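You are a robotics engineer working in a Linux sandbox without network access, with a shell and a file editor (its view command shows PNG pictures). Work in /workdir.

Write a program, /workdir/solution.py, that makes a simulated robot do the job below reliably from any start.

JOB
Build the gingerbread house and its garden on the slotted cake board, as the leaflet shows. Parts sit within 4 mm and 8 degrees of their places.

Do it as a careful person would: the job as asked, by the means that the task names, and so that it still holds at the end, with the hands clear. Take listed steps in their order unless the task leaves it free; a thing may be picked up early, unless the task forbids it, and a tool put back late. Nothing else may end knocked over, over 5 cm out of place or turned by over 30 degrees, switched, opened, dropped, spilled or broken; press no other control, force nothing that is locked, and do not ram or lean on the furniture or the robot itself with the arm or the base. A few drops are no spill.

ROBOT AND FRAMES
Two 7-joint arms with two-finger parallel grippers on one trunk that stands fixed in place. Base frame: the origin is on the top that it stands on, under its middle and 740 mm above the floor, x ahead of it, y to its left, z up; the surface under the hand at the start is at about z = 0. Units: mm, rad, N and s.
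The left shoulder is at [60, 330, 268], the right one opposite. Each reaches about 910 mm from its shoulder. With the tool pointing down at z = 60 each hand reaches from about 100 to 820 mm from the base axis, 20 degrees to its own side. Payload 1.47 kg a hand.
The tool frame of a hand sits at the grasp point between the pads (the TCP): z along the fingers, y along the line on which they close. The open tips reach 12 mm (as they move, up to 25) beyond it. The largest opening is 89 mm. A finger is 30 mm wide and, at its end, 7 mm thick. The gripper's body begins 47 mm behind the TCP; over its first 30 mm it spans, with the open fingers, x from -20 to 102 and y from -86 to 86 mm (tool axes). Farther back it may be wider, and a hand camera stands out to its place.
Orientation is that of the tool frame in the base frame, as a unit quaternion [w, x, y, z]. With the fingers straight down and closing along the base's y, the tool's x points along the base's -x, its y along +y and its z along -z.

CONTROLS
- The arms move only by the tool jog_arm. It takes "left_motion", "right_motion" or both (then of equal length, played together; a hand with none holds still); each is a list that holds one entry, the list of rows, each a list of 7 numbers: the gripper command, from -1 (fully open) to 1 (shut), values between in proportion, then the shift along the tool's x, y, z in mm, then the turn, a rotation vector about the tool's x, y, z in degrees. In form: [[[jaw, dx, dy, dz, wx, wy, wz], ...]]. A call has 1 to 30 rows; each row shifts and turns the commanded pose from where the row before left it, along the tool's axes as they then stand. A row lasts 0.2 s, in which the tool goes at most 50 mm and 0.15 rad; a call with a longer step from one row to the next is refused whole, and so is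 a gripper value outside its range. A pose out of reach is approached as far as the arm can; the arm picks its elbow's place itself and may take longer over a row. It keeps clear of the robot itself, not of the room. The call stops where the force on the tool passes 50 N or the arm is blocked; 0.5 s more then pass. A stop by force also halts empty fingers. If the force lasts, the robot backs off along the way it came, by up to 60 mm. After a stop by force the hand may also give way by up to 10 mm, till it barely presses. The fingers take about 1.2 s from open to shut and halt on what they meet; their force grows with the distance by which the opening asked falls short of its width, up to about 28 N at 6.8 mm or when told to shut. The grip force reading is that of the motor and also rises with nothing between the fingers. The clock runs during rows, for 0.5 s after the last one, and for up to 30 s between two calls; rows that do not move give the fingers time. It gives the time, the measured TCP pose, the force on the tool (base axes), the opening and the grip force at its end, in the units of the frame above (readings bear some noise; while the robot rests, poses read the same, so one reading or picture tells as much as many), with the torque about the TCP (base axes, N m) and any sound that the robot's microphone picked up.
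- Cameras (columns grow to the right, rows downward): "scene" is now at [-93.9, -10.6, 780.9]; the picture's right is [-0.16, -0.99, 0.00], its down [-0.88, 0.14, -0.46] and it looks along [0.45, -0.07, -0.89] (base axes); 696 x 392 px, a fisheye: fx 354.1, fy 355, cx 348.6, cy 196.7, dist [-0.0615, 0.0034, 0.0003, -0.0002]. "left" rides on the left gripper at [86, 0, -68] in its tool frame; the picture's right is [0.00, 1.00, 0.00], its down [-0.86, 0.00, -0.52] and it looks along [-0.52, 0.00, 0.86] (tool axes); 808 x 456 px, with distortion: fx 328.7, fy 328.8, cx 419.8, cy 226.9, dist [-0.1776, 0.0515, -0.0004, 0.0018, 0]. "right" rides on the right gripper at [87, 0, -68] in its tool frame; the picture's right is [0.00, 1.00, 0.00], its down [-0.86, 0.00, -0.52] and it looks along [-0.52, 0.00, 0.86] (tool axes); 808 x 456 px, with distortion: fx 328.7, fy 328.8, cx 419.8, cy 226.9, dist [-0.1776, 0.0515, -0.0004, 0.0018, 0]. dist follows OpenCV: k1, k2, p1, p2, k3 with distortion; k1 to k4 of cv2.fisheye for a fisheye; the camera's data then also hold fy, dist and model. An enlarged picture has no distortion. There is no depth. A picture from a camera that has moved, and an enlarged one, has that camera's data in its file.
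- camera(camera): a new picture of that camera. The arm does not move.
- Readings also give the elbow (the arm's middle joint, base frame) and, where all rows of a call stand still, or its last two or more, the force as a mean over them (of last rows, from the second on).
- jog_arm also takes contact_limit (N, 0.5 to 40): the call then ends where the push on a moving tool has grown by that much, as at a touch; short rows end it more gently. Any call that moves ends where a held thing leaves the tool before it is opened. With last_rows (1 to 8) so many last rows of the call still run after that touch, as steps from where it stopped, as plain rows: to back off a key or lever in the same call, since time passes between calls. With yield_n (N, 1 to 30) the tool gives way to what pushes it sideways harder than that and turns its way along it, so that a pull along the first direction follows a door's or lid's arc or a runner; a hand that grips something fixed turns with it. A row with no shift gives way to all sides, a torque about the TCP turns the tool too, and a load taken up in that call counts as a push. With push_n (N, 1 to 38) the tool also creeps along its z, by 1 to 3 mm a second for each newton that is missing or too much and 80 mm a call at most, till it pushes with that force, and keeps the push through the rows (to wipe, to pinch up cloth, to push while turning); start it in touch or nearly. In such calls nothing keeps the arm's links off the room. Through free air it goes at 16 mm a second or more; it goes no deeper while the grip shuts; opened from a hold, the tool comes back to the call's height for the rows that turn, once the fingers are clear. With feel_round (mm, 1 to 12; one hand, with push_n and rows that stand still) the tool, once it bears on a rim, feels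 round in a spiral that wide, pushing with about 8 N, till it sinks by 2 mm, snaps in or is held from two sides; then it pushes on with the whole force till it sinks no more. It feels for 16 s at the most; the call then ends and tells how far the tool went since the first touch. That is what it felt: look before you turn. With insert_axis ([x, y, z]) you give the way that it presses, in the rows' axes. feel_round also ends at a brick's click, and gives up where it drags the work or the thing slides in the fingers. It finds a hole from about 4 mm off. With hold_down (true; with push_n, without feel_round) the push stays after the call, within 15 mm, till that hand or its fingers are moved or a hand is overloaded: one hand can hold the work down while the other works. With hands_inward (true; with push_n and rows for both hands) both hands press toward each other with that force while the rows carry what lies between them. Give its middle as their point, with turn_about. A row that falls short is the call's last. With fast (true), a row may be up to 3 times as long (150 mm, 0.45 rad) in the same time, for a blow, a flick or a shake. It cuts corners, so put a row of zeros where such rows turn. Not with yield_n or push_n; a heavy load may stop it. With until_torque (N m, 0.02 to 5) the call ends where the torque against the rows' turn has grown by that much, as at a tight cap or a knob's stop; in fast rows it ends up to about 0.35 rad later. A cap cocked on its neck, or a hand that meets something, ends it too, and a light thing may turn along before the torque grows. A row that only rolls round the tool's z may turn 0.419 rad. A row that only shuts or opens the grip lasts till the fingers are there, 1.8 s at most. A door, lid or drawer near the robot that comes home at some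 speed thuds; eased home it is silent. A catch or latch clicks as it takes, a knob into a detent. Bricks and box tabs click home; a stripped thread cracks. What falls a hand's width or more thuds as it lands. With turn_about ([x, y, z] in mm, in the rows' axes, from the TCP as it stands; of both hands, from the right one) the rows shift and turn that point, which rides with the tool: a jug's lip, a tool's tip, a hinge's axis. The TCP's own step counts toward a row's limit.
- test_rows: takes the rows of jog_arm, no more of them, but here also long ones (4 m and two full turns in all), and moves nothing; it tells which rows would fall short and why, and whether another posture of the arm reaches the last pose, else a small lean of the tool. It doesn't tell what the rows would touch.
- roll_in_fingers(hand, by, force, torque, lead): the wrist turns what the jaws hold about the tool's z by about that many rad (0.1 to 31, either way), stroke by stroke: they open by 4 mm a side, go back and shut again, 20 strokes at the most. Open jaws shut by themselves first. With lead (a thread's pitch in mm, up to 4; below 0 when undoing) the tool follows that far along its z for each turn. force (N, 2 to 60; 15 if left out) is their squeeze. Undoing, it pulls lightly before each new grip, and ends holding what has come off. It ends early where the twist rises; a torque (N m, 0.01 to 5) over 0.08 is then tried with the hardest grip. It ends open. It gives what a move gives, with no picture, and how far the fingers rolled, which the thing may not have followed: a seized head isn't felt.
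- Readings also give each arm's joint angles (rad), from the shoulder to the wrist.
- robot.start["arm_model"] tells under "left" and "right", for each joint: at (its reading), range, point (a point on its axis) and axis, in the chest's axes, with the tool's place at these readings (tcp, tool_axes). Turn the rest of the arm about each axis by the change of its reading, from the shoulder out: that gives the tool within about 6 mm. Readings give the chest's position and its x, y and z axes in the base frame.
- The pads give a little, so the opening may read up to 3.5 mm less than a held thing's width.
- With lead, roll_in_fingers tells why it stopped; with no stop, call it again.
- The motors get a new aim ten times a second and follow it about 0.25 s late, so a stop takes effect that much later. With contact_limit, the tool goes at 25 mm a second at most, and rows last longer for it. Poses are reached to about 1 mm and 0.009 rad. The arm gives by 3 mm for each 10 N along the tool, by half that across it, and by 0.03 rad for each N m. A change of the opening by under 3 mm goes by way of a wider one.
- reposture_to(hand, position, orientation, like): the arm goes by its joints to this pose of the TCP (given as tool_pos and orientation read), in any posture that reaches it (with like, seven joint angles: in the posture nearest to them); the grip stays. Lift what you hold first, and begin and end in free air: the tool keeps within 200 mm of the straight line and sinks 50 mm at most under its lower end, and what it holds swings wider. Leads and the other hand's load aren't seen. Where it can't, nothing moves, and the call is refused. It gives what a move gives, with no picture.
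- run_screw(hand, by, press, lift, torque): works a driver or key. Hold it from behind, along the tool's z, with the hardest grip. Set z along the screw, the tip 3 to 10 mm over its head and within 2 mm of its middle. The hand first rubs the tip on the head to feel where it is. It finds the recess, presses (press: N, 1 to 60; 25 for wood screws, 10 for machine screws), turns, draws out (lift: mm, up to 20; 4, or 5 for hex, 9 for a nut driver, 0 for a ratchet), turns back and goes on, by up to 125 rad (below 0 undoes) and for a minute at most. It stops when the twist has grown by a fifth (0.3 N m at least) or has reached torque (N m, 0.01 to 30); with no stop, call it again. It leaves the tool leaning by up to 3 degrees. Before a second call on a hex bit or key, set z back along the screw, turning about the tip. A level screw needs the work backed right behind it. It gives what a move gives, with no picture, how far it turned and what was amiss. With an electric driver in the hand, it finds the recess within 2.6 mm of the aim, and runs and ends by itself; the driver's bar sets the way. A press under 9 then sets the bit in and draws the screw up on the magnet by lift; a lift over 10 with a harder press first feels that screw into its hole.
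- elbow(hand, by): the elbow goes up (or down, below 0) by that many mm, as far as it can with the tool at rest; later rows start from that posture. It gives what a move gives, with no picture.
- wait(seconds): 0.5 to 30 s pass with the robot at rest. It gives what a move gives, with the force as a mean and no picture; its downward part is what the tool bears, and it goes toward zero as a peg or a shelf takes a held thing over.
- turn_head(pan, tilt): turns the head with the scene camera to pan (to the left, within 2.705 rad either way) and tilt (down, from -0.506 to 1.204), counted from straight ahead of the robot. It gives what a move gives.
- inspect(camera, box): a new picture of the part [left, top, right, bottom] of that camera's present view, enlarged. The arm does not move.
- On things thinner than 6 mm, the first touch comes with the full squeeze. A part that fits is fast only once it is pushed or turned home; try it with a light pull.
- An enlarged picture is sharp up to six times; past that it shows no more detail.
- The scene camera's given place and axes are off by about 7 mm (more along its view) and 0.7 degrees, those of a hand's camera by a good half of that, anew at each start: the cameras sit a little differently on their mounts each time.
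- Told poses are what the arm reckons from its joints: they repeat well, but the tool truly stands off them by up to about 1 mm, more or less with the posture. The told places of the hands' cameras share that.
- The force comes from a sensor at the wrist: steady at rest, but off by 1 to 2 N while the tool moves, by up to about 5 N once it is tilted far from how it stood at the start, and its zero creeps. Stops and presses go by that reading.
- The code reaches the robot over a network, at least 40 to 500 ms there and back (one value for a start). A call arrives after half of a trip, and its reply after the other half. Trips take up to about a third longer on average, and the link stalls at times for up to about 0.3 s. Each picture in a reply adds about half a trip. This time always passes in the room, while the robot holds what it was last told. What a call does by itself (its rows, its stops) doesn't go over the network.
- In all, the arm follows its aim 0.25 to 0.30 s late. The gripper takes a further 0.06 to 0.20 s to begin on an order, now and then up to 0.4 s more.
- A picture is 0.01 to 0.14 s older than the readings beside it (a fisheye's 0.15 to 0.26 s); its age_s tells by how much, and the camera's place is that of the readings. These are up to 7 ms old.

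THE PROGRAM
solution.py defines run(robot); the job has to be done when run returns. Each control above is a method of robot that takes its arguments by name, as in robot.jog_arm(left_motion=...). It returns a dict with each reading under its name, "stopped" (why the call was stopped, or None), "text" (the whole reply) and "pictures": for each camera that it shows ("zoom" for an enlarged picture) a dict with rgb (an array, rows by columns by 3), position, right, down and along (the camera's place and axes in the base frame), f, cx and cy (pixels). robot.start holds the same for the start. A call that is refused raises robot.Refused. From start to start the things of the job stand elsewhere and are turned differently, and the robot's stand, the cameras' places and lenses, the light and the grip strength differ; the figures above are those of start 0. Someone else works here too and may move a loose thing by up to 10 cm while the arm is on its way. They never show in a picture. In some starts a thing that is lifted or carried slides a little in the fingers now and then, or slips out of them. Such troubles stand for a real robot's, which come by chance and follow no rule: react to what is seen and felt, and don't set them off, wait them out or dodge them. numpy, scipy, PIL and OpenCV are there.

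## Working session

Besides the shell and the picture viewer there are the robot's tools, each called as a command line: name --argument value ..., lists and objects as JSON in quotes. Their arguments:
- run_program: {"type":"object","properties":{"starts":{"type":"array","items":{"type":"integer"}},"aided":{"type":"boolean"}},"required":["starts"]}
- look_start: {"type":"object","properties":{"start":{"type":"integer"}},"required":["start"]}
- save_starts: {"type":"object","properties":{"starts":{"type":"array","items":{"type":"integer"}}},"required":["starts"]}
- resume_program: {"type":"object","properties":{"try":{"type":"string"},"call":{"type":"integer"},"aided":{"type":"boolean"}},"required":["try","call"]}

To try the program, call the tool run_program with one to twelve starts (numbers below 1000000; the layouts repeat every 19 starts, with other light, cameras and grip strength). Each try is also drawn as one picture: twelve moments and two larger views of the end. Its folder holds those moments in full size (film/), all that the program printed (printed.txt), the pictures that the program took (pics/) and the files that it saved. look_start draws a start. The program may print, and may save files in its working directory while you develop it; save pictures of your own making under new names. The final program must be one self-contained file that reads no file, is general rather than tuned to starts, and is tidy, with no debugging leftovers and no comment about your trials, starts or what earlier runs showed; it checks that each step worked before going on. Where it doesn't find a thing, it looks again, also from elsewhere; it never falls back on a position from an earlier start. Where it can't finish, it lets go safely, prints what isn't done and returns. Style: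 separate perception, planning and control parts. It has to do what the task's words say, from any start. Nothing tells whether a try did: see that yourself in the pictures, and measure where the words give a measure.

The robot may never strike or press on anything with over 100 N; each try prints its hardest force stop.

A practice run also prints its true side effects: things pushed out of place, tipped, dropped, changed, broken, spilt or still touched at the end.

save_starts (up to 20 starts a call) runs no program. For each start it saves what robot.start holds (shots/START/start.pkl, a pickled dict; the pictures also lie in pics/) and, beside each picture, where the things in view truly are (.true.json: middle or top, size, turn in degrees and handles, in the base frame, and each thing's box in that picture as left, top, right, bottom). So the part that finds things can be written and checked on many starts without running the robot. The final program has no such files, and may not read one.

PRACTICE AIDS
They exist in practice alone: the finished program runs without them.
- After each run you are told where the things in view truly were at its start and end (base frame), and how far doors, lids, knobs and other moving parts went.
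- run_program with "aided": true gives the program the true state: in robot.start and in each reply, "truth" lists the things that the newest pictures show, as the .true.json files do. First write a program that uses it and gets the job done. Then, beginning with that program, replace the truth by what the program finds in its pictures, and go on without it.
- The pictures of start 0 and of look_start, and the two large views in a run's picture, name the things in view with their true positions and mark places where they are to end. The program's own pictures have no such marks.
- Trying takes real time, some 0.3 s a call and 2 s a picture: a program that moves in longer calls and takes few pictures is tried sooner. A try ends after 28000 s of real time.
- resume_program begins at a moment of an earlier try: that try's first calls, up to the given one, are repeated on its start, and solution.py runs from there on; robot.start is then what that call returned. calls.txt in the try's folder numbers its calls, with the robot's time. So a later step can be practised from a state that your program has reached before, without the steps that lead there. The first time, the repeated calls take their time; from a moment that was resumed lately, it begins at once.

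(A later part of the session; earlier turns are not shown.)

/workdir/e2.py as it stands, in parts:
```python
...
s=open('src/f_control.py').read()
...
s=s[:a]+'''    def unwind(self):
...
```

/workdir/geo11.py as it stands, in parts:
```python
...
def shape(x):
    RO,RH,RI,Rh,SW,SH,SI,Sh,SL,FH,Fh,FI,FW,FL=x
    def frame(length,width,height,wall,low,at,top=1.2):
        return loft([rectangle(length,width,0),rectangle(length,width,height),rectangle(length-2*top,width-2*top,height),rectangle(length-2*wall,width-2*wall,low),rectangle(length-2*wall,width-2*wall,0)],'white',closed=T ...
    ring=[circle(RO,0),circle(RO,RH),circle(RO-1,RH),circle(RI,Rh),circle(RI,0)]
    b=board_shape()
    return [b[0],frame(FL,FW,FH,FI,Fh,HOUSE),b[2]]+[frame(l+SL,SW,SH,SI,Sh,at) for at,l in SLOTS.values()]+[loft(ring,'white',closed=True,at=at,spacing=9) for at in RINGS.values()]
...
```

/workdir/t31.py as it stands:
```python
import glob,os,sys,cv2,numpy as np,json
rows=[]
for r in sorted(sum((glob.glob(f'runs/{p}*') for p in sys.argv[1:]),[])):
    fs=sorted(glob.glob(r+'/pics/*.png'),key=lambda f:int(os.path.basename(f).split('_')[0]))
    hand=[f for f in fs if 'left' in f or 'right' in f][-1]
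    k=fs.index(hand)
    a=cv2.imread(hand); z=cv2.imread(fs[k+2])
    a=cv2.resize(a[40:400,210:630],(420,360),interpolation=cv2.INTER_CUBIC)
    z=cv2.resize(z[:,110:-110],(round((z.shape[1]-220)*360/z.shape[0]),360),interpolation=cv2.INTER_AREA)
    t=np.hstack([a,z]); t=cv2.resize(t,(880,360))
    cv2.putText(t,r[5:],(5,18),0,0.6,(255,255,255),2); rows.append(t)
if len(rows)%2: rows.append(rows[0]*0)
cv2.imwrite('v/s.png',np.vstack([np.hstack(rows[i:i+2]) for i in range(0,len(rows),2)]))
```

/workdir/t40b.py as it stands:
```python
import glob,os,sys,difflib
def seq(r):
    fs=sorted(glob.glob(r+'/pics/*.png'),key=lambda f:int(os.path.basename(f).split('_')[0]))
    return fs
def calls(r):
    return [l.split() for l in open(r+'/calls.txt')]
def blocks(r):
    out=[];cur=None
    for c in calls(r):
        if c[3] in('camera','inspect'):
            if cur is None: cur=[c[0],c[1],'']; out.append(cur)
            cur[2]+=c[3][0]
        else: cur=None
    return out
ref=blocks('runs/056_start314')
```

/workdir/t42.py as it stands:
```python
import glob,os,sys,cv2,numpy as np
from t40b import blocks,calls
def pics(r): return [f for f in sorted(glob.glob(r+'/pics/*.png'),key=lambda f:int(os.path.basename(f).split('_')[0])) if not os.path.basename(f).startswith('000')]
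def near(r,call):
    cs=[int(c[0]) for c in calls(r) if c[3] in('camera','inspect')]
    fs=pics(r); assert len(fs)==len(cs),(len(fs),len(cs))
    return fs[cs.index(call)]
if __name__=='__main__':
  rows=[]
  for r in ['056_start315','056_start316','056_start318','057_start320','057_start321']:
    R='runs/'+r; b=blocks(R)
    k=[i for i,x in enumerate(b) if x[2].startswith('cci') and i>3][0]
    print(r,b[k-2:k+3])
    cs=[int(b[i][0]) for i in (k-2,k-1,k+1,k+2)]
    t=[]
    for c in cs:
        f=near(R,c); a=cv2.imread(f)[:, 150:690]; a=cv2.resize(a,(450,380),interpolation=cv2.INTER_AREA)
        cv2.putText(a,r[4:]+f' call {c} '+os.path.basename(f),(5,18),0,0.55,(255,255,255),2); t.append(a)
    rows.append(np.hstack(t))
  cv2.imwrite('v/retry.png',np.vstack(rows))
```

run_program --starts '[324,325,326,327,328]'

```text
start 324: the program ran to its end; ended at 922 s after 653 calls; force stops 0; side effects: none; picture: runs/063_start324/film.png
truly, at the start (base frame, mm): slotted cake board middle [535.0, -40.0, 12.0], turned 90.0 degrees; gingerbread door gable middle [472.0, -338.0, 56.0], turned 94.0 degrees; gingerbread window gable middle [427.0, -340.0, 56.0], turned 94.0 degrees; gingerbread side wall middle [521.0, -391.0, 34.0], turned 94.0 degrees; gingerbread roof panel middle [621.0, -384.0, 15.0], turned 94.0 degrees; gingerbread tree foot middle [476.0, 199.0, 35.0], turned 93.0 degrees; gingerbread tree top middle [431.0, 197.0, 43.0], turned 93.0 degrees; gingerbread fence middle [521.0, 198.0, 23.0], turned 93.0 degrees; gingerbread side wall middle [514.0, -279.0, 34.0], turned 94.0 degrees; gingerbread roof panel middle [615.0, -273.0, 15.0], turned 94.0 degrees; gingerbread tree foot middle [470.0, 299.0, 35.0], turned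 93.0 degrees; gingerbread tree top middle [425.0, 296.0, 43.0], turned 93.0 degrees; gingerbread fence middle [515.0, 306.0, 23.0], turned 93.0 degrees; gingerbread door middle [566.0, 205.0, 28.0], turned 93.0 degrees; gingerbread heart middle [560.0, 305.0, 27.0], turned 93.0 degrees; peppermint stick middle [611.0, 258.0, 17.0], turned 3.0 degrees
truly, at the end (base frame, mm): slotted cake board middle [535.0, -40.0, 12.0], turned 90.0 degrees; gingerbread door gable middle [532.0, -40.0, 64.0], turned -90.0 degrees; gingerbread window gable middle [439.0, -40.0, 64.0], turned -90.0 degrees; gingerbread roof panel middle [486.0, -80.0, 101.0], turned 90.0 degrees; gingerbread tree foot middle [520.0, -148.0, 43.0], turned 90.0 degrees; gingerbread tree top middle [519.0, -148.0, 63.0], turned -180.0 degrees; gingerbread fence middle [631.0, -134.0, 31.0], turned 90.0 degrees; gingerbread side wall middle [486.0, -92.0, 42.0], turned 0.0 degrees; gingerbread roof panel middle [484.0, 0.0, 101.0], turned 90.0 degrees; gingerbread tree foot middle [555.0, 68.0, 43.0], turned 90.0 degrees; gingerbread tree top middle [555.0, 68.0, 63.0], turned 179.0 degrees; gingerbread fence middle [631.0, 54.0, 31.0], turned 90.0 degrees; gingerbread door middle [561.0, -15.0, 36.0], turned -155.0 degrees; gingerbread heart middle [578.0, -110.0, 35.0], turned 90.0 degrees; peppermint stick middle [485.0, -40.0, 126.0], turned 90.0 degrees; red gumdrop middle [598.0, -66.0, 22.0], turned 26.0 degrees
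The house and its garden are built.

start 325: the program ran to its end; ended at 980 s after 685 calls; force stops 0; side effects: none; picture: runs/063_start325/film.png
truly, at the start (base frame, mm): slotted cake board middle [519.0, 1.0, 12.0], turned 86.0 degrees; gingerbread door gable middle [435.0, -285.0, 56.0], turned 90.0 degrees; gingerbread window gable middle [390.0, -285.0, 56.0], turned 90.0 degrees; gingerbread side wall middle [480.0, -341.0, 34.0], turned 90.0 degrees; gingerbread roof panel middle [581.0, -341.0, 15.0], turned 90.0 degrees; gingerbread tree foot middle [435.0, 255.0, 35.0], turned 90.0 degrees; gingerbread tree top middle [390.0, 255.0, 43.0], turned 90.0 degrees; gingerbread fence middle [480.0, 251.0, 23.0], turned 90.0 degrees; gingerbread side wall middle [480.0, -229.0, 34.0], turned 90.0 degrees; gingerbread roof panel middle [581.0, -229.0, 15.0], turned 90.0 degrees; gingerbread tree foot middle [435.0, 355.0, 35.0], turned 90.0 degrees; gingerbread tree top middle [390.0, 355.0, 43.0], turned 90.0 degrees; gingerbread fence middle [480.0, 359.0, 23.0], turned 90.0 degrees; gingerbread door middle [525.0, 255.0, 28.0], turned 90.0 degrees; gingerbread heart middle [525.0, 355.0, 27.0], turned 90.0 degrees; peppermint stick middle [573.0, 305.0, 17.0], turned 0.0 degrees
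truly, at the end (base frame, mm): slotted cake board middle [519.0, 1.0, 12.0], turned 86.0 degrees; gingerbread door gable middle [516.0, 2.0, 64.0], turned 86.0 degrees; gingerbread window gable middle [423.0, 8.0, 64.0], turned 86.0 degrees; gingerbread roof panel middle [467.0, -35.0, 101.0], turned 86.0 degrees; gingerbread tree foot middle [497.0, -105.0, 43.0], turned 86.0 degrees; gingerbread tree top middle [497.0, -105.0, 63.0], turned 176.0 degrees; gingerbread fence middle [609.0, -99.0, 31.0], turned 86.0 degrees; gingerbread side wall middle [467.0, -47.0, 42.0], turned -4.0 degrees; gingerbread roof panel middle [473.0, 45.0, 101.0], turned 86.0 degrees; gingerbread tree foot middle [547.0, 108.0, 43.0], turned -94.0 degrees; gingerbread tree top middle [548.0, 108.0, 63.0], turned -5.0 degrees; gingerbread fence middle [622.0, 89.0, 31.0], turned -94.0 degrees; gingerbread door middle [547.0, 24.0, 36.0], turned -159.0 degrees; gingerbread heart middle [558.0, -71.0, 35.0], turned -94.0 degrees; peppermint stick middle [470.0, 5.0, 126.0], turned 86.0 degrees; red gumdrop middle [581.0, -29.0, 22.0], turned -179.0 degrees
The house and its garden are built.

start 326: the program ran to its end; ended at 875 s after 661 calls; force stops 0; side effects: none; picture: runs/063_start326/film.png
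truly, at the start (base frame, mm): slotted cake board middle [549.0, -7.0, 12.0], turned 91.0 degrees; gingerbread door gable middle [485.0, -285.0, 56.0], turned 90.0 degrees; gingerbread window gable middle [440.0, -285.0, 56.0], turned 90.0 degrees; gingerbread side wall middle [530.0, -341.0, 34.0], turned 90.0 degrees; gingerbread roof panel middle [631.0, -341.0, 15.0], turned 90.0 degrees; gingerbread tree foot middle [485.0, 255.0, 35.0], turned 90.0 degrees; gingerbread tree top middle [440.0, 255.0, 43.0], turned 90.0 degrees; gingerbread fence middle [530.0, 251.0, 23.0], turned 90.0 degrees; gingerbread side wall middle [530.0, -229.0, 34.0], turned 90.0 degrees; gingerbread roof panel middle [631.0, -229.0, 15.0], turned 90.0 degrees; gingerbread tree foot middle [485.0, 355.0, 35.0], turned 90.0 degrees; gingerbread tree top middle [440.0, 355.0, 43.0], turned 90.0 degrees; gingerbread fence middle [530.0, 359.0, 23.0], turned 90.0 degrees; gingerbread door middle [575.0, 255.0, 28.0], turned 90.0 degrees; gingerbread heart middle [575.0, 355.0, 27.0], turned 90.0 degrees; peppermint stick middle [623.0, 305.0, 17.0], turned 0.0 degrees
truly, at the end (base frame, mm): slotted cake board middle [549.0, -7.0, 12.0], turned 91.0 degrees; gingerbread door gable middle [546.0, -7.0, 64.0], turned 91.0 degrees; gingerbread window gable middle [452.0, -8.0, 64.0], turned 91.0 degrees; gingerbread roof panel middle [500.0, -47.0, 101.0], turned 91.0 degrees; gingerbread tree foot middle [536.0, -115.0, 43.0], turned 91.0 degrees; gingerbread tree top middle [536.0, -115.0, 63.0], turned -179.0 degrees; gingerbread fence middle [646.0, -99.0, 31.0], turned 91.0 degrees; gingerbread side wall middle [500.0, -59.0, 42.0], turned 1.0 degrees; gingerbread roof panel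 middle [498.0, 33.0, 101.0], turned 91.0 degrees; gingerbread tree foot middle [568.0, 102.0, 43.0], turned -89.0 degrees; gingerbread tree top middle [568.0, 102.0, 63.0], turned 1.0 degrees; gingerbread fence middle [644.0, 89.0, 31.0], turned -89.0 degrees; gingerbread door middle [575.0, 19.0, 36.0], turned -154.0 degrees; gingerbread heart middle [593.0, -76.0, 35.0], turned -89.0 degrees; peppermint stick middle [499.0, -7.0, 126.0], turned -89.0 degrees; red gumdrop middle [612.0, -32.0, 22.0], turned 2.0 degrees
The house and its garden are built.

start 327: the program ran to its end; ended at 912 s after 627 calls; force stops 0; side effects: none; picture: runs/063_start327/film.png
truly, at the start (base frame, mm): slotted cake board middle [493.0, -4.0, 12.0], turned 89.0 degrees; gingerbread door gable middle [435.0, -285.0, 56.0], turned 90.0 degrees; gingerbread window gable middle [390.0, -285.0, 56.0], turned 90.0 degrees; gingerbread side wall middle [480.0, -341.0, 34.0], turned 90.0 degrees; gingerbread roof panel middle [581.0, -341.0, 15.0], turned 90.0 degrees; gingerbread tree foot middle [420.0, 238.0, 35.0], turned 93.0 degrees; gingerbread tree top middle [375.0, 236.0, 43.0], turned 93.0 degrees; gingerbread fence middle [465.0, 237.0, 23.0], turned 93.0 degrees; gingerbread side wall middle [480.0, -229.0, 34.0], turned 90.0 degrees; gingerbread roof panel middle [581.0, -229.0, 15.0], turned 90.0 degrees; gingerbread tree foot middle [414.0, 338.0, 35.0], turned 93.0 degrees; gingerbread tree top middle [369.0, 336.0, 43.0], turned 93.0 degrees; gingerbread fence middle [459.0, 345.0, 23.0], turned 93.0 degrees; gingerbread door middle [510.0, 243.0, 28.0], turned 93.0 degrees; gingerbread heart middle [504.0, 343.0, 27.0], turned 93.0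 degrees; peppermint stick middle [555.0, 296.0, 17.0], turned 3.0 degrees
truly, at the end (base frame, mm): slotted cake board middle [493.0, -4.0, 12.0], turned 89.0 degrees; gingerbread door gable middle [490.0, -4.0, 64.0], turned 89.0 degrees; gingerbread window gable middle [397.0, -2.0, 64.0], turned 89.0 degrees; gingerbread roof panel middle [443.0, -43.0, 101.0], turned 89.0 degrees; gingerbread tree foot middle [476.0, -111.0, 43.0], turned 89.0 degrees; gingerbread tree top middle [476.0, -111.0, 63.0], turned 179.0 degrees; gingerbread fence middle [588.0, -100.0, 31.0], turned 89.0 degrees; gingerbread side wall middle [443.0, -54.0, 42.0], turned -1.0 degrees; gingerbread roof panel middle [444.0, 37.0, 101.0], turned 89.0 degrees; gingerbread tree foot middle [516.0, 103.0, 43.0], turned -91.0 degrees; gingerbread tree top middle [516.0, 103.0, 63.0], turned 179.0 degrees; gingerbread fence middle [591.0, 88.0, 31.0], turned 89.0 degrees; gingerbread door middle [520.0, 20.0, 36.0], turned -156.0 degrees; gingerbread heart middle [535.0, -75.0, 35.0], turned 89.0 degrees; peppermint stick middle [444.0, -3.0, 126.0], turned -91.0 degrees; red gumdrop middle [556.0, -31.0, 22.0], turned -152.0 degrees
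The house and its garden are built.

start 328: the program ran to its end; ended at 1147 s after 658 calls; force stops 0; side effects: none; picture: runs/063_start328/film.png
truly, at the start (base frame, mm): slotted cake board middle [539.0, -49.0, 12.0], turned 89.0 degrees; gingerbread door gable middle [471.0, -340.0, 56.0], turned 91.0 degrees; gingerbread window gable middle [426.0, -341.0, 56.0], turned 91.0 degrees; gingerbread side wall middle [517.0, -395.0, 34.0], turned 91.0 degrees; gingerbread roof panel middle [618.0, -394.0, 15.0], turned 91.0 degrees; gingerbread tree foot middle [485.0, 205.0, 35.0], turned 90.0 degrees; gingerbread tree top middle [440.0, 205.0, 43.0], turned 90.0 degrees; gingerbread fence middle [530.0, 201.0, 23.0], turned 90.0 degrees; gingerbread side wall middle [515.0, -283.0, 34.0], turned 91.0 degrees; gingerbread roof panel middle [616.0, -282.0, 15.0], turned 91.0 degrees; gingerbread tree foot middle [485.0, 305.0, 35.0], turned 90.0 degrees; gingerbread tree top middle [440.0, 305.0, 43.0], turned 90.0 degrees; gingerbread fence middle [530.0, 309.0, 23.0], turned 90.0 degrees; gingerbread door middle [575.0, 205.0, 28.0], turned 90.0 degrees; gingerbread heart middle [575.0, 305.0, 27.0], turned 90.0 degrees; peppermint stick middle [623.0, 255.0, 17.0], turned 1.0 degrees
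truly, at the end (base frame, mm): slotted cake board middle [539.0, -49.0, 12.0], turned 89.0 degrees; gingerbread door gable middle [536.0, -48.0, 64.0], turned -91.0 degrees; gingerbread window gable middle [442.0, -47.0, 64.0], turned -91.0 degrees; gingerbread roof panel middle [488.0, -87.0, 101.0], turned 89.0 degrees; gingerbread tree foot middle [522.0, -156.0, 43.0], turned 89.0 degrees; gingerbread tree top middle [522.0, -156.0, 63.0], turned 179.0 degrees; gingerbread fence middle [633.0, -145.0, 31.0], turned 89.0 degrees; gingerbread side wall middle [488.0, -99.0, 42.0], turned -1.0 degrees; gingerbread roof panel middle [490.0, -8.0, 101.0], turned 89.0 degrees; gingerbread tree foot middle [561.0, 59.0, 43.0], turned 89.0 degrees; gingerbread tree top middle [561.0, 59.0, 63.0], turned 179.0 degrees; gingerbread fence middle [637.0, 44.0, 31.0], turned 89.0 degrees; gingerbread door middle [566.0, -24.0, 36.0], turned -156.0 degrees; gingerbread heart middle [581.0, -120.0, 35.0], turned 89.0 degrees; peppermint stick middle [489.0, -48.0, 126.0], turned 89.0 degrees; red gumdrop middle [601.0, -76.0, 22.0], turned 141.0 degrees
The house and its garden are built.
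```

run_program --starts '[329,330,331,332,333]'

```text
start 329: the program ran to its end; ended at 922 s after 605 calls; force stops 0; side effects: none; picture: runs/064_start329/film.png
truly, at the start (base frame, mm): slotted cake board middle [499.0, 12.0, 12.0], turned 86.0 degrees; gingerbread door gable middle [423.0, -280.0, 56.0], turned 88.0 degrees; gingerbread window gable middle [378.0, -278.0, 56.0], turned 88.0 degrees; gingerbread side wall middle [466.0, -337.0, 34.0], turned 88.0 degrees; gingerbread roof panel middle [567.0, -340.0, 15.0], turned 88.0 degrees; gingerbread tree foot middle [435.0, 255.0, 35.0], turned 90.0 degrees; gingerbread tree top middle [390.0, 255.0, 43.0], turned 90.0 degrees; gingerbread fence middle [480.0, 251.0, 23.0], turned 90.0 degrees; gingerbread side wall middle [469.0, -225.0, 34.0], turned 88.0 degrees; gingerbread roof panel middle [570.0, -228.0, 15.0], turned 88.0 degrees; gingerbread tree foot middle [435.0, 355.0, 35.0], turned 90.0 degrees; gingerbread tree top middle [390.0, 355.0, 43.0], turned 90.0 degrees; gingerbread fence middle [480.0, 359.0, 23.0], turned 90.0 degrees; gingerbread door middle [525.0, 255.0, 28.0], turned 90.0 degrees; gingerbread heart middle [525.0, 355.0, 27.0], turned 90.0 degrees; peppermint stick middle [573.0, 305.0, 17.0], turned 1.0 degrees
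truly, at the end (base frame, mm): slotted cake board middle [499.0, 12.0, 12.0], turned 86.0 degrees; gingerbread door gable middle [495.0, 12.0, 64.0], turned 86.0 degrees; gingerbread window gable middle [402.0, 18.0, 64.0], turned 86.0 degrees; gingerbread roof panel middle [447.0, -25.0, 101.0], turned 86.0 degrees; gingerbread tree foot middle [476.0, -95.0, 43.0], turned 86.0 degrees; gingerbread tree top middle [476.0, -95.0, 63.0], turned 176.0 degrees; gingerbread fence middle [588.0, -88.0, 31.0], turned 86.0 degrees; gingerbread side wall middle [446.0, -36.0, 42.0], turned -4.0 degrees; gingerbread roof panel middle [453.0, 55.0, 101.0], turned 86.0 degrees; gingerbread tree foot middle [526.0, 118.0, 43.0], turned -94.0 degrees; gingerbread tree top middle [526.0, 117.0, 63.0], turned -4.0 degrees; gingerbread fence middle [601.0, 99.0, 31.0], turned -94.0 degrees; gingerbread door middle [526.0, 35.0, 36.0], turned -159.0 degrees; gingerbread heart middle [537.0, -61.0, 35.0], turned -94.0 degrees; peppermint stick middle [449.0, 15.0, 126.0], turned -93.0 degrees; red gumdrop middle [560.0, -18.0, 22.0], turned -3.0 degrees
Another go at the red gumdrop: the fingers met something.
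The house and its garden are built.

start 330: the program ran to its end; ended at 1016 s after 713 calls; force stops 0; side effects: none; picture: runs/064_start330/film.png
truly, at the start (base frame, mm): slotted cake board middle [560.0, -36.0, 12.0], turned 86.0 degrees; gingerbread door gable middle [493.0, -339.0, 56.0], turned 91.0 degrees; gingerbread window gable middle [448.0, -340.0, 56.0], turned 91.0 degrees; gingerbread side wall middle [539.0, -394.0, 34.0], turned 91.0 degrees; gingerbread roof panel middle [640.0, -391.0, 15.0], turned 91.0 degrees; gingerbread tree foot middle [483.0, 210.0, 35.0], turned 88.0 degrees; gingerbread tree top middle [438.0, 211.0, 43.0], turned 88.0 degrees; gingerbread fence middle [528.0, 204.0, 23.0], turned 88.0 degrees; gingerbread side wall middle [536.0, -282.0, 34.0], turned 91.0 degrees; gingerbread roof panel middle [637.0, -279.0, 15.0], turned 91.0 degrees; gingerbread tree foot middle [487.0, 310.0, 35.0], turned 88.0 degrees; gingerbread tree top middle [442.0, 311.0, 43.0], turned 88.0 degrees; gingerbread fence middle [532.0, 312.0, 23.0], turned 88.0 degrees; gingerbread door middle [573.0, 206.0, 28.0], turned 88.0 degrees; gingerbread heart middle [577.0, 306.0, 27.0], turned 88.0 degrees; peppermint stick middle [623.0, 254.0, 17.0], turned -2.0 degrees
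truly, at the end (base frame, mm): slotted cake board middle [560.0, -36.0, 12.0], turned 86.0 degrees; gingerbread door gable middle [557.0, -36.0, 64.0], turned -94.0 degrees; gingerbread window gable middle [464.0, -29.0, 64.0], turned -94.0 degrees; gingerbread roof panel middle [508.0, -72.0, 101.0], turned 86.0 degrees; gingerbread tree foot middle [537.0, -142.0, 43.0], turned 86.0 degrees; gingerbread tree top middle [537.0, -142.0, 63.0], turned 176.0 degrees; gingerbread fence middle [649.0, -137.0, 31.0], turned 86.0 degrees; gingerbread side wall middle [507.0, -83.0, 42.0], turned -4.0 degrees; gingerbread roof panel middle [513.0, 8.0, 101.0], turned 86.0 degrees; gingerbread tree foot middle [588.0, 70.0, 43.0], turned 86.0 degrees; gingerbread tree top middle [588.0, 70.0, 63.0], turned 175.0 degrees; gingerbread fence middle [663.0, 51.0, 31.0], turned -94.0 degrees; gingerbread door middle [588.0, -13.0, 36.0], turned -159.0 degrees; gingerbread heart middle [598.0, -109.0, 35.0], turned 85.0 degrees; peppermint stick middle [510.0, -32.0, 126.0], turned -94.0 degrees; red gumdrop middle [621.0, -66.0, 22.0], turned -174.0 degrees
The house and its garden are built.

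start 331: the program ran to its end; ended at 1059 s after 675 calls; force stops 0; side effects: none; picture: runs/064_start331/film.png
truly, at the start (base frame, mm): slotted cake board middle [535.0, -90.0, 12.0], turned 90.0 degrees; gingerbread door gable middle [481.0, -386.0, 56.0], turned 88.0 degrees; gingerbread window gable middle [436.0, -385.0, 56.0], turned 88.0 degrees; gingerbread side wall middle [524.0, -444.0, 34.0], turned 88.0 degrees; gingerbread roof panel middle [625.0, -447.0, 15.0], turned 88.0 degrees; gingerbread tree foot middle [485.0, 155.0, 35.0], turned 90.0 degrees; gingerbread tree top middle [440.0, 155.0, 43.0], turned 90.0 degrees; gingerbread fence middle [530.0, 151.0, 23.0], turned 90.0 degrees; gingerbread side wall middle [528.0, -332.0, 34.0], turned 88.0 degrees; gingerbread roof panel middle [628.0, -335.0, 15.0], turned 88.0 degrees; gingerbread tree foot middle [485.0, 255.0, 35.0], turned 90.0 degrees; gingerbread tree top middle [440.0, 255.0, 43.0], turned 90.0 degrees; gingerbread fence middle [530.0, 259.0, 23.0], turned 90.0 degrees; gingerbread door middle [575.0, 155.0, 28.0], turned 90.0 degrees; gingerbread heart middle [575.0, 255.0, 27.0], turned 90.0 degrees; peppermint stick middle [623.0, 205.0, 17.0], turned 0.0 degrees
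truly, at the end (base frame, mm): slotted cake board middle [535.0, -90.0, 12.0], turned 90.0 degrees; gingerbread door gable middle [532.0, -90.0, 64.0], turned -90.0 degrees; gingerbread window gable middle [438.0, -90.0, 64.0], turned -90.0 degrees; gingerbread roof panel middle [485.0, -130.0, 101.0], turned 90.0 degrees; gingerbread tree foot middle [520.0, -198.0, 43.0], turned 90.0 degrees; gingerbread tree top middle [520.0, -199.0, 63.0], turned 180.0 degrees; gingerbread fence middle [631.0, -184.0, 31.0], turned 90.0 degrees; gingerbread side wall middle [485.0, -141.0, 42.0], turned 0.0 degrees; gingerbread roof panel middle [485.0, -50.0, 101.0], turned 90.0 degrees; gingerbread tree foot middle [555.0, 17.0, 43.0], turned 90.0 degrees; gingerbread tree top middle [555.0, 17.0, 63.0], turned 180.0 degrees; gingerbread fence middle [631.0, 4.0, 31.0], turned 90.0 degrees; gingerbread door middle [561.0, -65.0, 36.0], turned -155.0 degrees; gingerbread heart middle [578.0, -160.0, 35.0], turned 90.0 degrees; peppermint stick middle [486.0, -90.0, 126.0], turned -90.0 degrees; red gumdrop middle [598.0, -116.0, 22.0], turned -41.0 degrees
Another go at the roof panel: the fingers met something.
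The house and its garden are built.

start 332: the program ran to its end; ended at 903 s after 625 calls; force stops 0; side effects: none; picture: runs/064_start332/film.png
truly, at the start (base frame, mm): slotted cake board middle [497.0, -34.0, 12.0], turned 86.0 degrees; gingerbread door gable middle [435.0, -335.0, 56.0], turned 90.0 degrees; gingerbread window gable middle [390.0, -335.0, 56.0], turned 90.0 degrees; gingerbread side wall middle [480.0, -391.0, 34.0], turned 90.0 degrees; gingerbread roof panel middle [581.0, -391.0, 15.0], turned 90.0 degrees; gingerbread tree foot middle [435.0, 205.0, 35.0], turned 90.0 degrees; gingerbread tree top middle [390.0, 205.0, 43.0], turned 90.0 degrees; gingerbread fence middle [480.0, 201.0, 23.0], turned 90.0 degrees; gingerbread side wall middle [480.0, -279.0, 34.0], turned 90.0 degrees; gingerbread roof panel middle [581.0, -279.0, 15.0], turned 90.0 degrees; gingerbread tree foot middle [435.0, 305.0, 35.0], turned 90.0 degrees; gingerbread tree top middle [390.0, 305.0, 43.0], turned 90.0 degrees; gingerbread fence middle [480.0, 309.0, 23.0], turned 90.0 degrees; gingerbread door middle [525.0, 205.0, 28.0], turned 90.0 degrees; gingerbread heart middle [525.0, 305.0, 27.0], turned 90.0 degrees; peppermint stick middle [573.0, 255.0, 17.0], turned 180.0 degrees
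truly, at the end (base frame, mm): slotted cake board middle [497.0, -34.0, 12.0], turned 86.0 degrees; gingerbread door gable middle [494.0, -33.0, 64.0], turned -94.0 degrees; gingerbread window gable middle [400.0, -26.0, 64.0], turned -94.0 degrees; gingerbread roof panel middle [444.0, -69.0, 101.0], turned 86.0 degrees; gingerbread tree foot middle [474.0, -140.0, 43.0], turned 86.0 degrees; gingerbread tree top middle [474.0, -140.0, 63.0], turned 176.0 degrees; gingerbread fence middle [586.0, -134.0, 31.0], turned 86.0 degrees; gingerbread side wall middle [443.0, -81.0, 42.0], turned -4.0 degrees; gingerbread roof panel middle [450.0, 10.0, 101.0], turned 86.0 degrees; gingerbread tree foot middle [525.0, 73.0, 43.0], turned 85.0 degrees; gingerbread tree top middle [524.0, 72.0, 63.0], turned 175.0 degrees; gingerbread fence middle [599.0, 53.0, 31.0], turned 85.0 degrees; gingerbread door middle [525.0, -11.0, 36.0], turned -159.0 degrees; gingerbread heart middle [535.0, -107.0, 35.0], turned 86.0 degrees; peppermint stick middle [446.0, -30.0, 126.0], turned -94.0 degrees; red gumdrop middle [557.0, -64.0, 22.0], turned 99.0 degrees
Another go at the green gumdrop: it is not where it was.
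The house and its garden are built.

start 333: the program ran to its end; ended at 796 s after 601 calls; force stops 0; side effects: none; picture: runs/064_start333/film.png
truly, at the start (base frame, mm): slotted cake board middle [580.0, -25.0, 12.0], turned 91.0 degrees; gingerbread door gable middle [481.0, -304.0, 56.0], turned 90.0 degrees; gingerbread window gable middle [436.0, -304.0, 56.0], turned 90.0 degrees; gingerbread side wall middle [526.0, -360.0, 34.0], turned 90.0 degrees; gingerbread roof panel middle [627.0, -359.0, 15.0], turned 90.0 degrees; gingerbread tree foot middle [485.0, 205.0, 35.0], turned 90.0 degrees; gingerbread tree top middle [440.0, 205.0, 43.0], turned 90.0 degrees; gingerbread fence middle [530.0, 201.0, 23.0], turned 90.0 degrees; gingerbread side wall middle [526.0, -248.0, 34.0], turned 90.0 degrees; gingerbread roof panel middle [627.0, -247.0, 15.0], turned 90.0 degrees; gingerbread tree foot middle [485.0, 305.0, 35.0], turned 90.0 degrees; gingerbread tree top middle [440.0, 305.0, 43.0], turned 90.0 degrees; gingerbread fence middle [530.0, 309.0, 23.0], turned 90.0 degrees; gingerbread door middle [575.0, 205.0, 28.0], turned 90.0 degrees; gingerbread heart middle [575.0, 305.0, 27.0], turned 90.0 degrees; peppermint stick middle [623.0, 255.0, 17.0], turned 0.0 degrees
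truly, at the end (base frame, mm): slotted cake board middle [580.0, -25.0, 12.0], turned 91.0 degrees; gingerbread door gable middle [576.0, -25.0, 64.0], turned 91.0 degrees; gingerbread window gable middle [483.0, -27.0, 64.0], turned 91.0 degrees; gingerbread roof panel middle [530.0, -65.0, 101.0], turned 91.0 degrees; gingerbread tree foot middle [567.0, -133.0, 43.0], turned 91.0 degrees; gingerbread tree top middle [567.0, -133.0, 63.0], turned -178.0 degrees; gingerbread fence middle [677.0, -116.0, 31.0], turned 91.0 degrees; gingerbread side wall middle [531.0, -77.0, 42.0], turned 1.0 degrees; gingerbread roof panel middle [528.0, 14.0, 101.0], turned 91.0 degrees; gingerbread tree foot middle [597.0, 84.0, 43.0], turned 91.0 degrees; gingerbread tree top middle [598.0, 84.0, 63.0], turned -179.0 degrees; gingerbread fence middle [673.0, 72.0, 31.0], turned 91.0 degrees; gingerbread door middle [605.0, 1.0, 36.0], turned -154.0 degrees; gingerbread heart middle [624.0, -94.0, 35.0], turned 91.0 degrees; peppermint stick middle [530.0, -26.0, 126.0], turned 91.0 degrees; red gumdrop middle [643.0, -49.0, 22.0], turned -18.0 degrees
The house and its garden are built.
```

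```bash
cd /workdir && python3 t31.py 063 064 && python3 - <<'E'
import cv2,numpy as np
from t40b import blocks
from t42 import near
a=cv2.imread('v/s.png'); cv2.imwrite('v/s.png',cv2.resize(a,None,fx=0.8,fy=0.8,interpolation=cv2.INTER_AREA))
rows=[]
for r in ['064_start329','064_start331','064_start332']:
    R='runs/'+r; b=blocks(R)
    k=[i for i,x in enumerate(b) if x[2].startswith('cci') and i>3][0]
    print(r,b[k-1:k+3])
    t=[]
    for i in (k-1,k+1,k+2):
        c=int(b[i][0]); a=cv2.imread(near(R,c))[:,130:710]; a=cv2.resize(a,(464,365),interpolation=cv2.INTER_AREA)
        cv2.putText(a,r[4:]+f' call {c}',(5,18),0,0.55,(255,255,255),2); t.append(a)
    rows.append(np.hstack(t))
cv2.imwrite('v/retry.png',np.vstack(rows))
import glob
for R in sorted(glob.glob('runs/06[34]*')):
    b=blocks(R); s=[x[2] for x in b]
    print(R,len(b),'skipped in-hand look:',sum(s[i:i+4]==['c','cii','cii','c'] for i in range(len(s))),'four or more looks:',sum(s[i:i+5]==['c']+['cii']*4 for i in range(len(s))))
E
```

```text
064_start329 [['486', '741.0', 'c'], ['493', '753.9', 'cciiii'], ['500', '763.7', 'c'], ['503', '767.1', 'c']]
064_start331 [['259', '407.6', 'c'], ['269', '424.6', 'cciii'], ['276', '436.6', 'c'], ['279', '440.3', 'c']]
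064_start332 [['537', '774.8', 'c'], ['540', '781.3', 'cciiii'], ['548', '792.0', 'c'], ['551', '795.4', 'c']]
runs/063_start324 99 skipped in-hand look: 0 four or more looks: 0
runs/063_start325 99 skipped in-hand look: 0 four or more looks: 0
runs/063_start326 109 skipped in-hand look: 0 four or more looks: 0
runs/063_start327 99 skipped in-hand look: 0 four or more looks: 0
runs/063_start328 99 skipped in-hand look: 0 four or more looks: 0
runs/064_start329 101 skipped in-hand look: 0 four or more looks: 0
runs/064_start330 100 skipped in-hand look: 0 four or more looks: 0
runs/064_start331 101 skipped in-hand look: 0 four or more looks: 0
runs/064_start332 101 skipped in-hand look: 0 four or more looks: 0
runs/064_start333 99 skipped in-hand look: 0 four or more looks: 0
```

View /workdir/v/s.png

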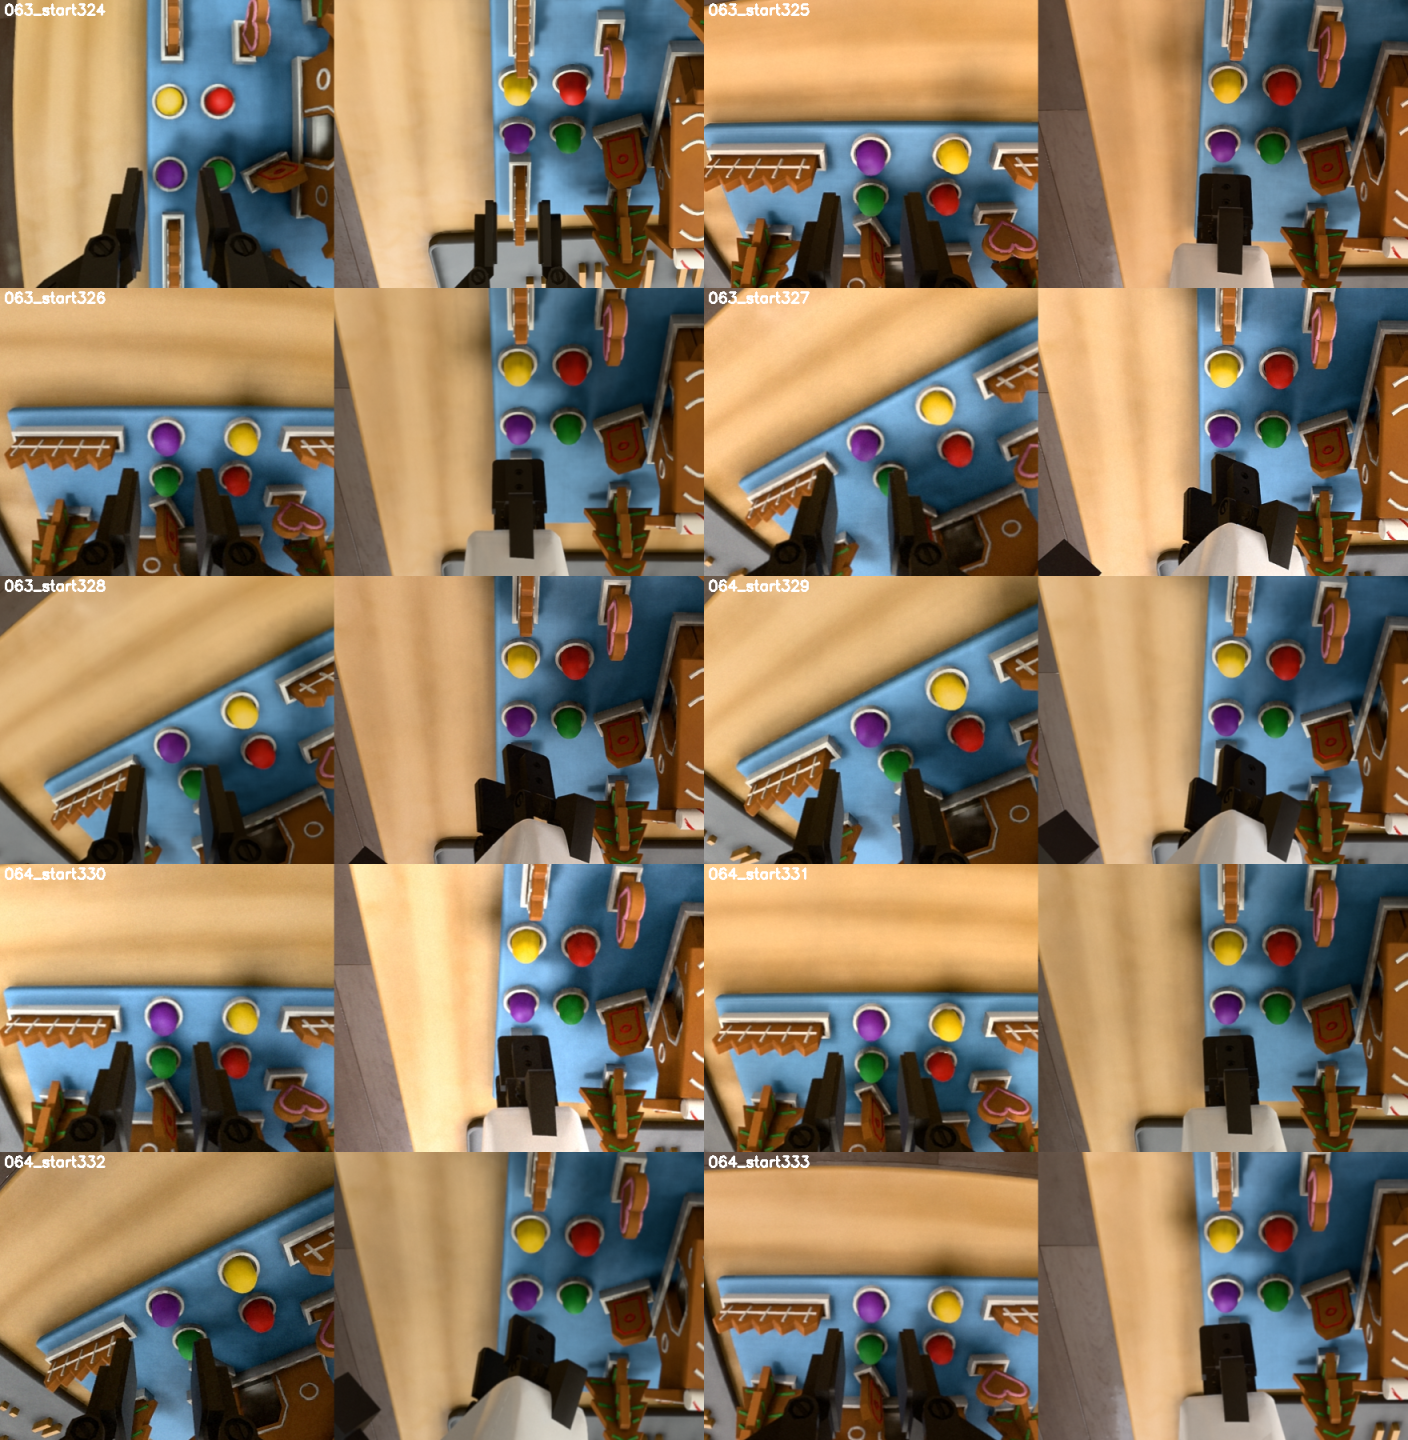

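View /workdir/v/retry.png

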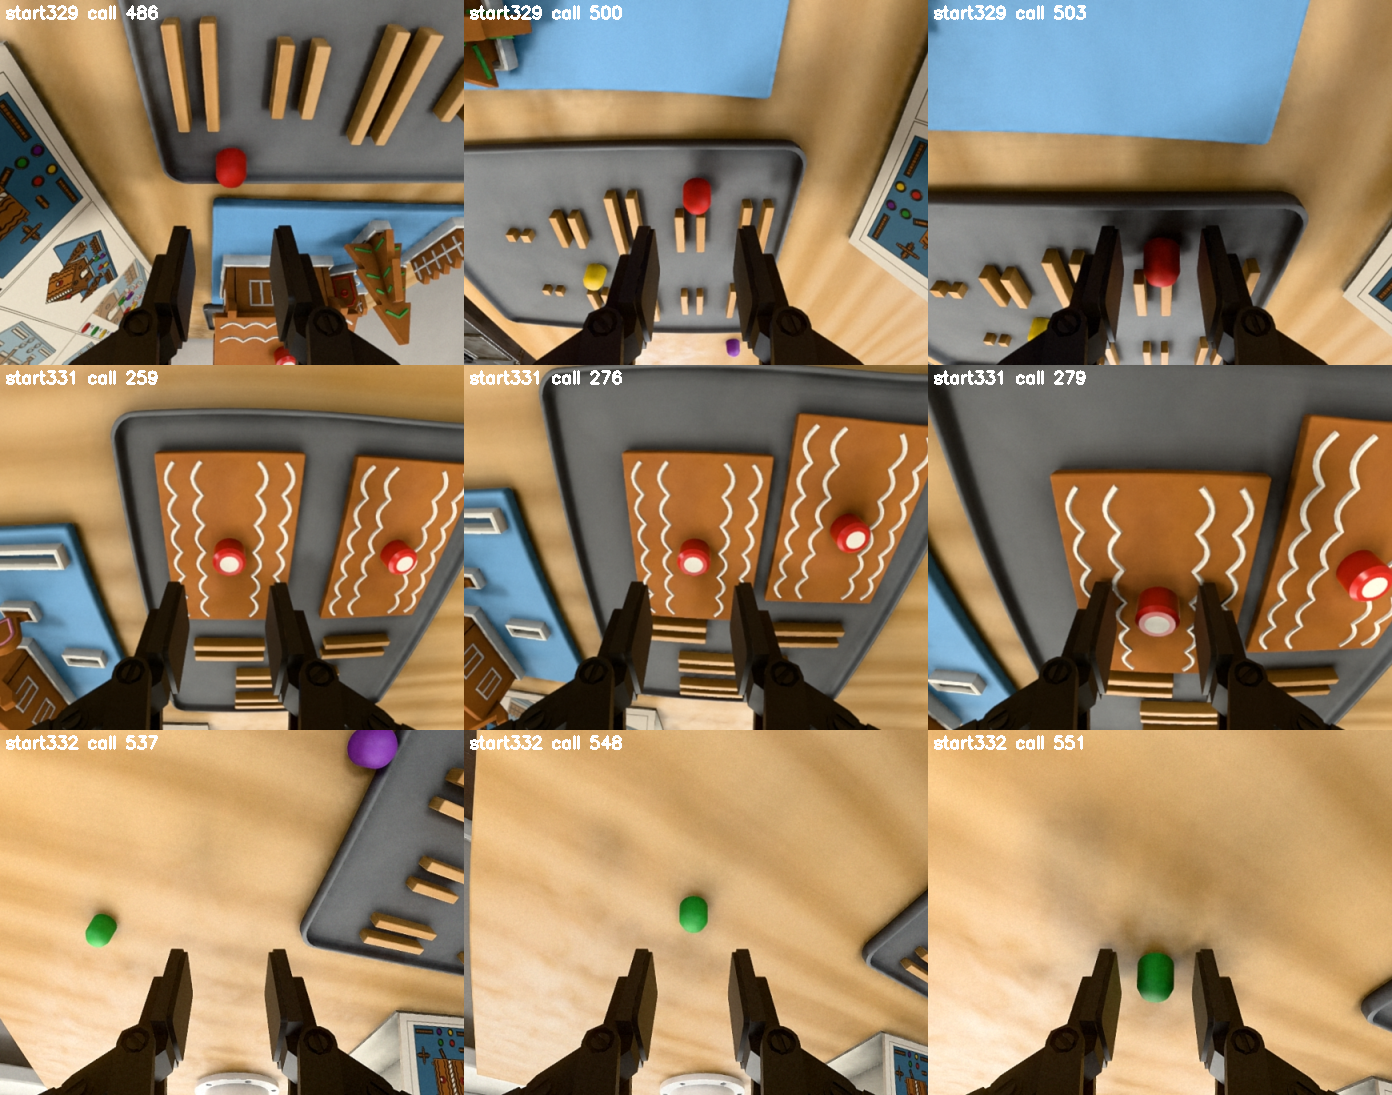

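```bash
cd /workdir && python3 - <<'E'
import cv2,numpy as np,glob
from t40b import blocks
from t42 import near
b=blocks('runs/063_start326'); print(' '.join(x[2] for x in b[75:]))
t=[]
for R in sorted(glob.glob('runs/06[34]*')):
    bb=[x for x in blocks(R) if x[2]=='cii']
    c=int(bb[11][0])+2      # the other hand's close-up in the check of the second side wall
    a=cv2.imread(near(R,c)); h,w=a.shape[:2]; a=cv2.resize(a[:, (w-h)//2-30:(w+h)//2+30],(280,250),interpolation=cv2.INTER_AREA)
    cv2.putText(a,R[-3:],(5,18),0,0.55,(255,255,255),2); t.append(a)
s=[x[2] for x in b]; ks=[i for i,x in enumerate(s) if x.startswith('cci') and i>3]; k=ks[0]
R='runs/063_start326'; u=[]
for i in (k-4,k-3,k-1,ks[-1]+1,ks[-1]+2):
    c=int(b[i][0]); a=cv2.imread(near(R,c))[60:400,230:610]; a=cv2.resize(a,(280,250),interpolation=cv2.INTER_AREA)
    cv2.putText(a,f'326 call {c}',(5,18),0,0.55,(255,255,255),2); u.append(a)
cv2.imwrite('v/w.png',np.vstack([np.hstack(t[:5]),np.hstack(t[5:]),np.hstack(u)]))
E
cmp solution.py runs/064_start333/solution.py && echo "solution.py is the tested file"
```

```text
c cii cii cii c c cii cii cii c c cii cii cii c c cii cii cii c c cii cii cciiii c c cii cii cciiii c c cii cii cii
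solution.py is the tested file
```

View /workdir/v/w.png

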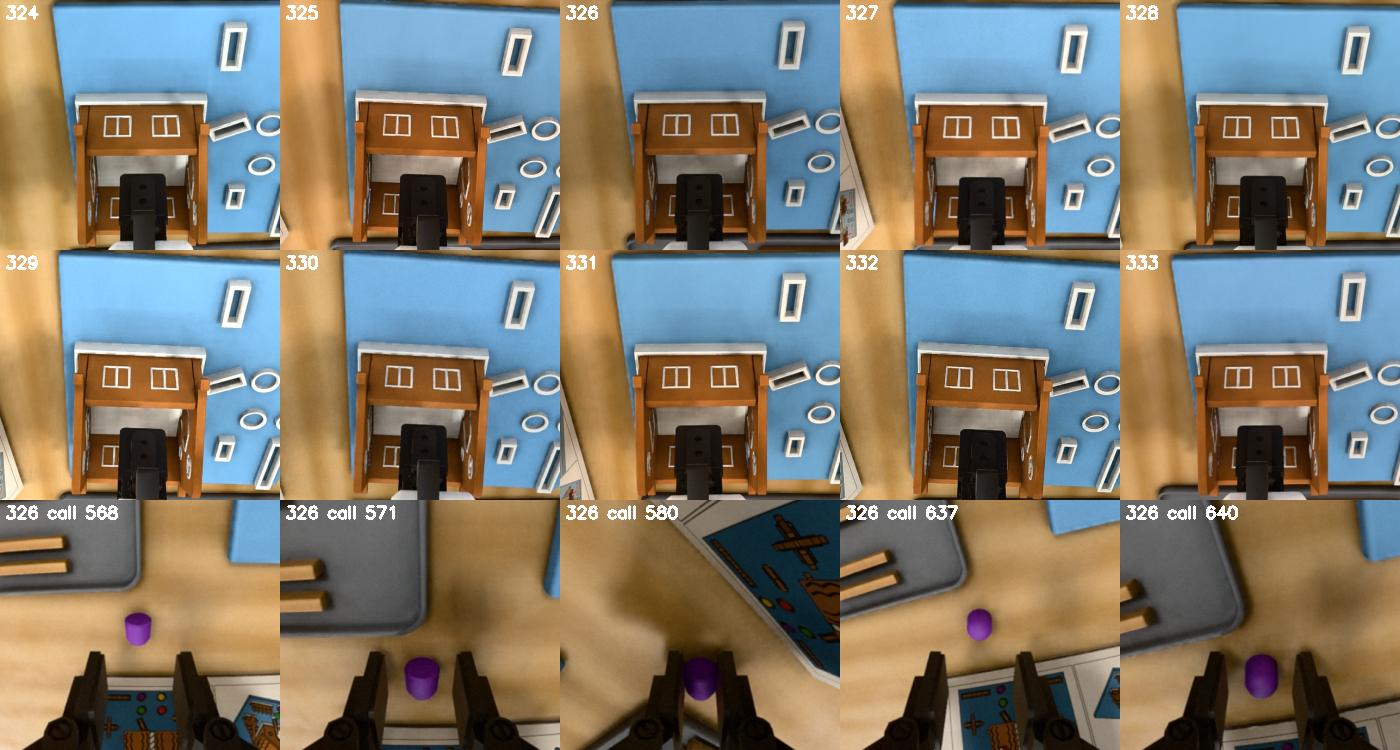

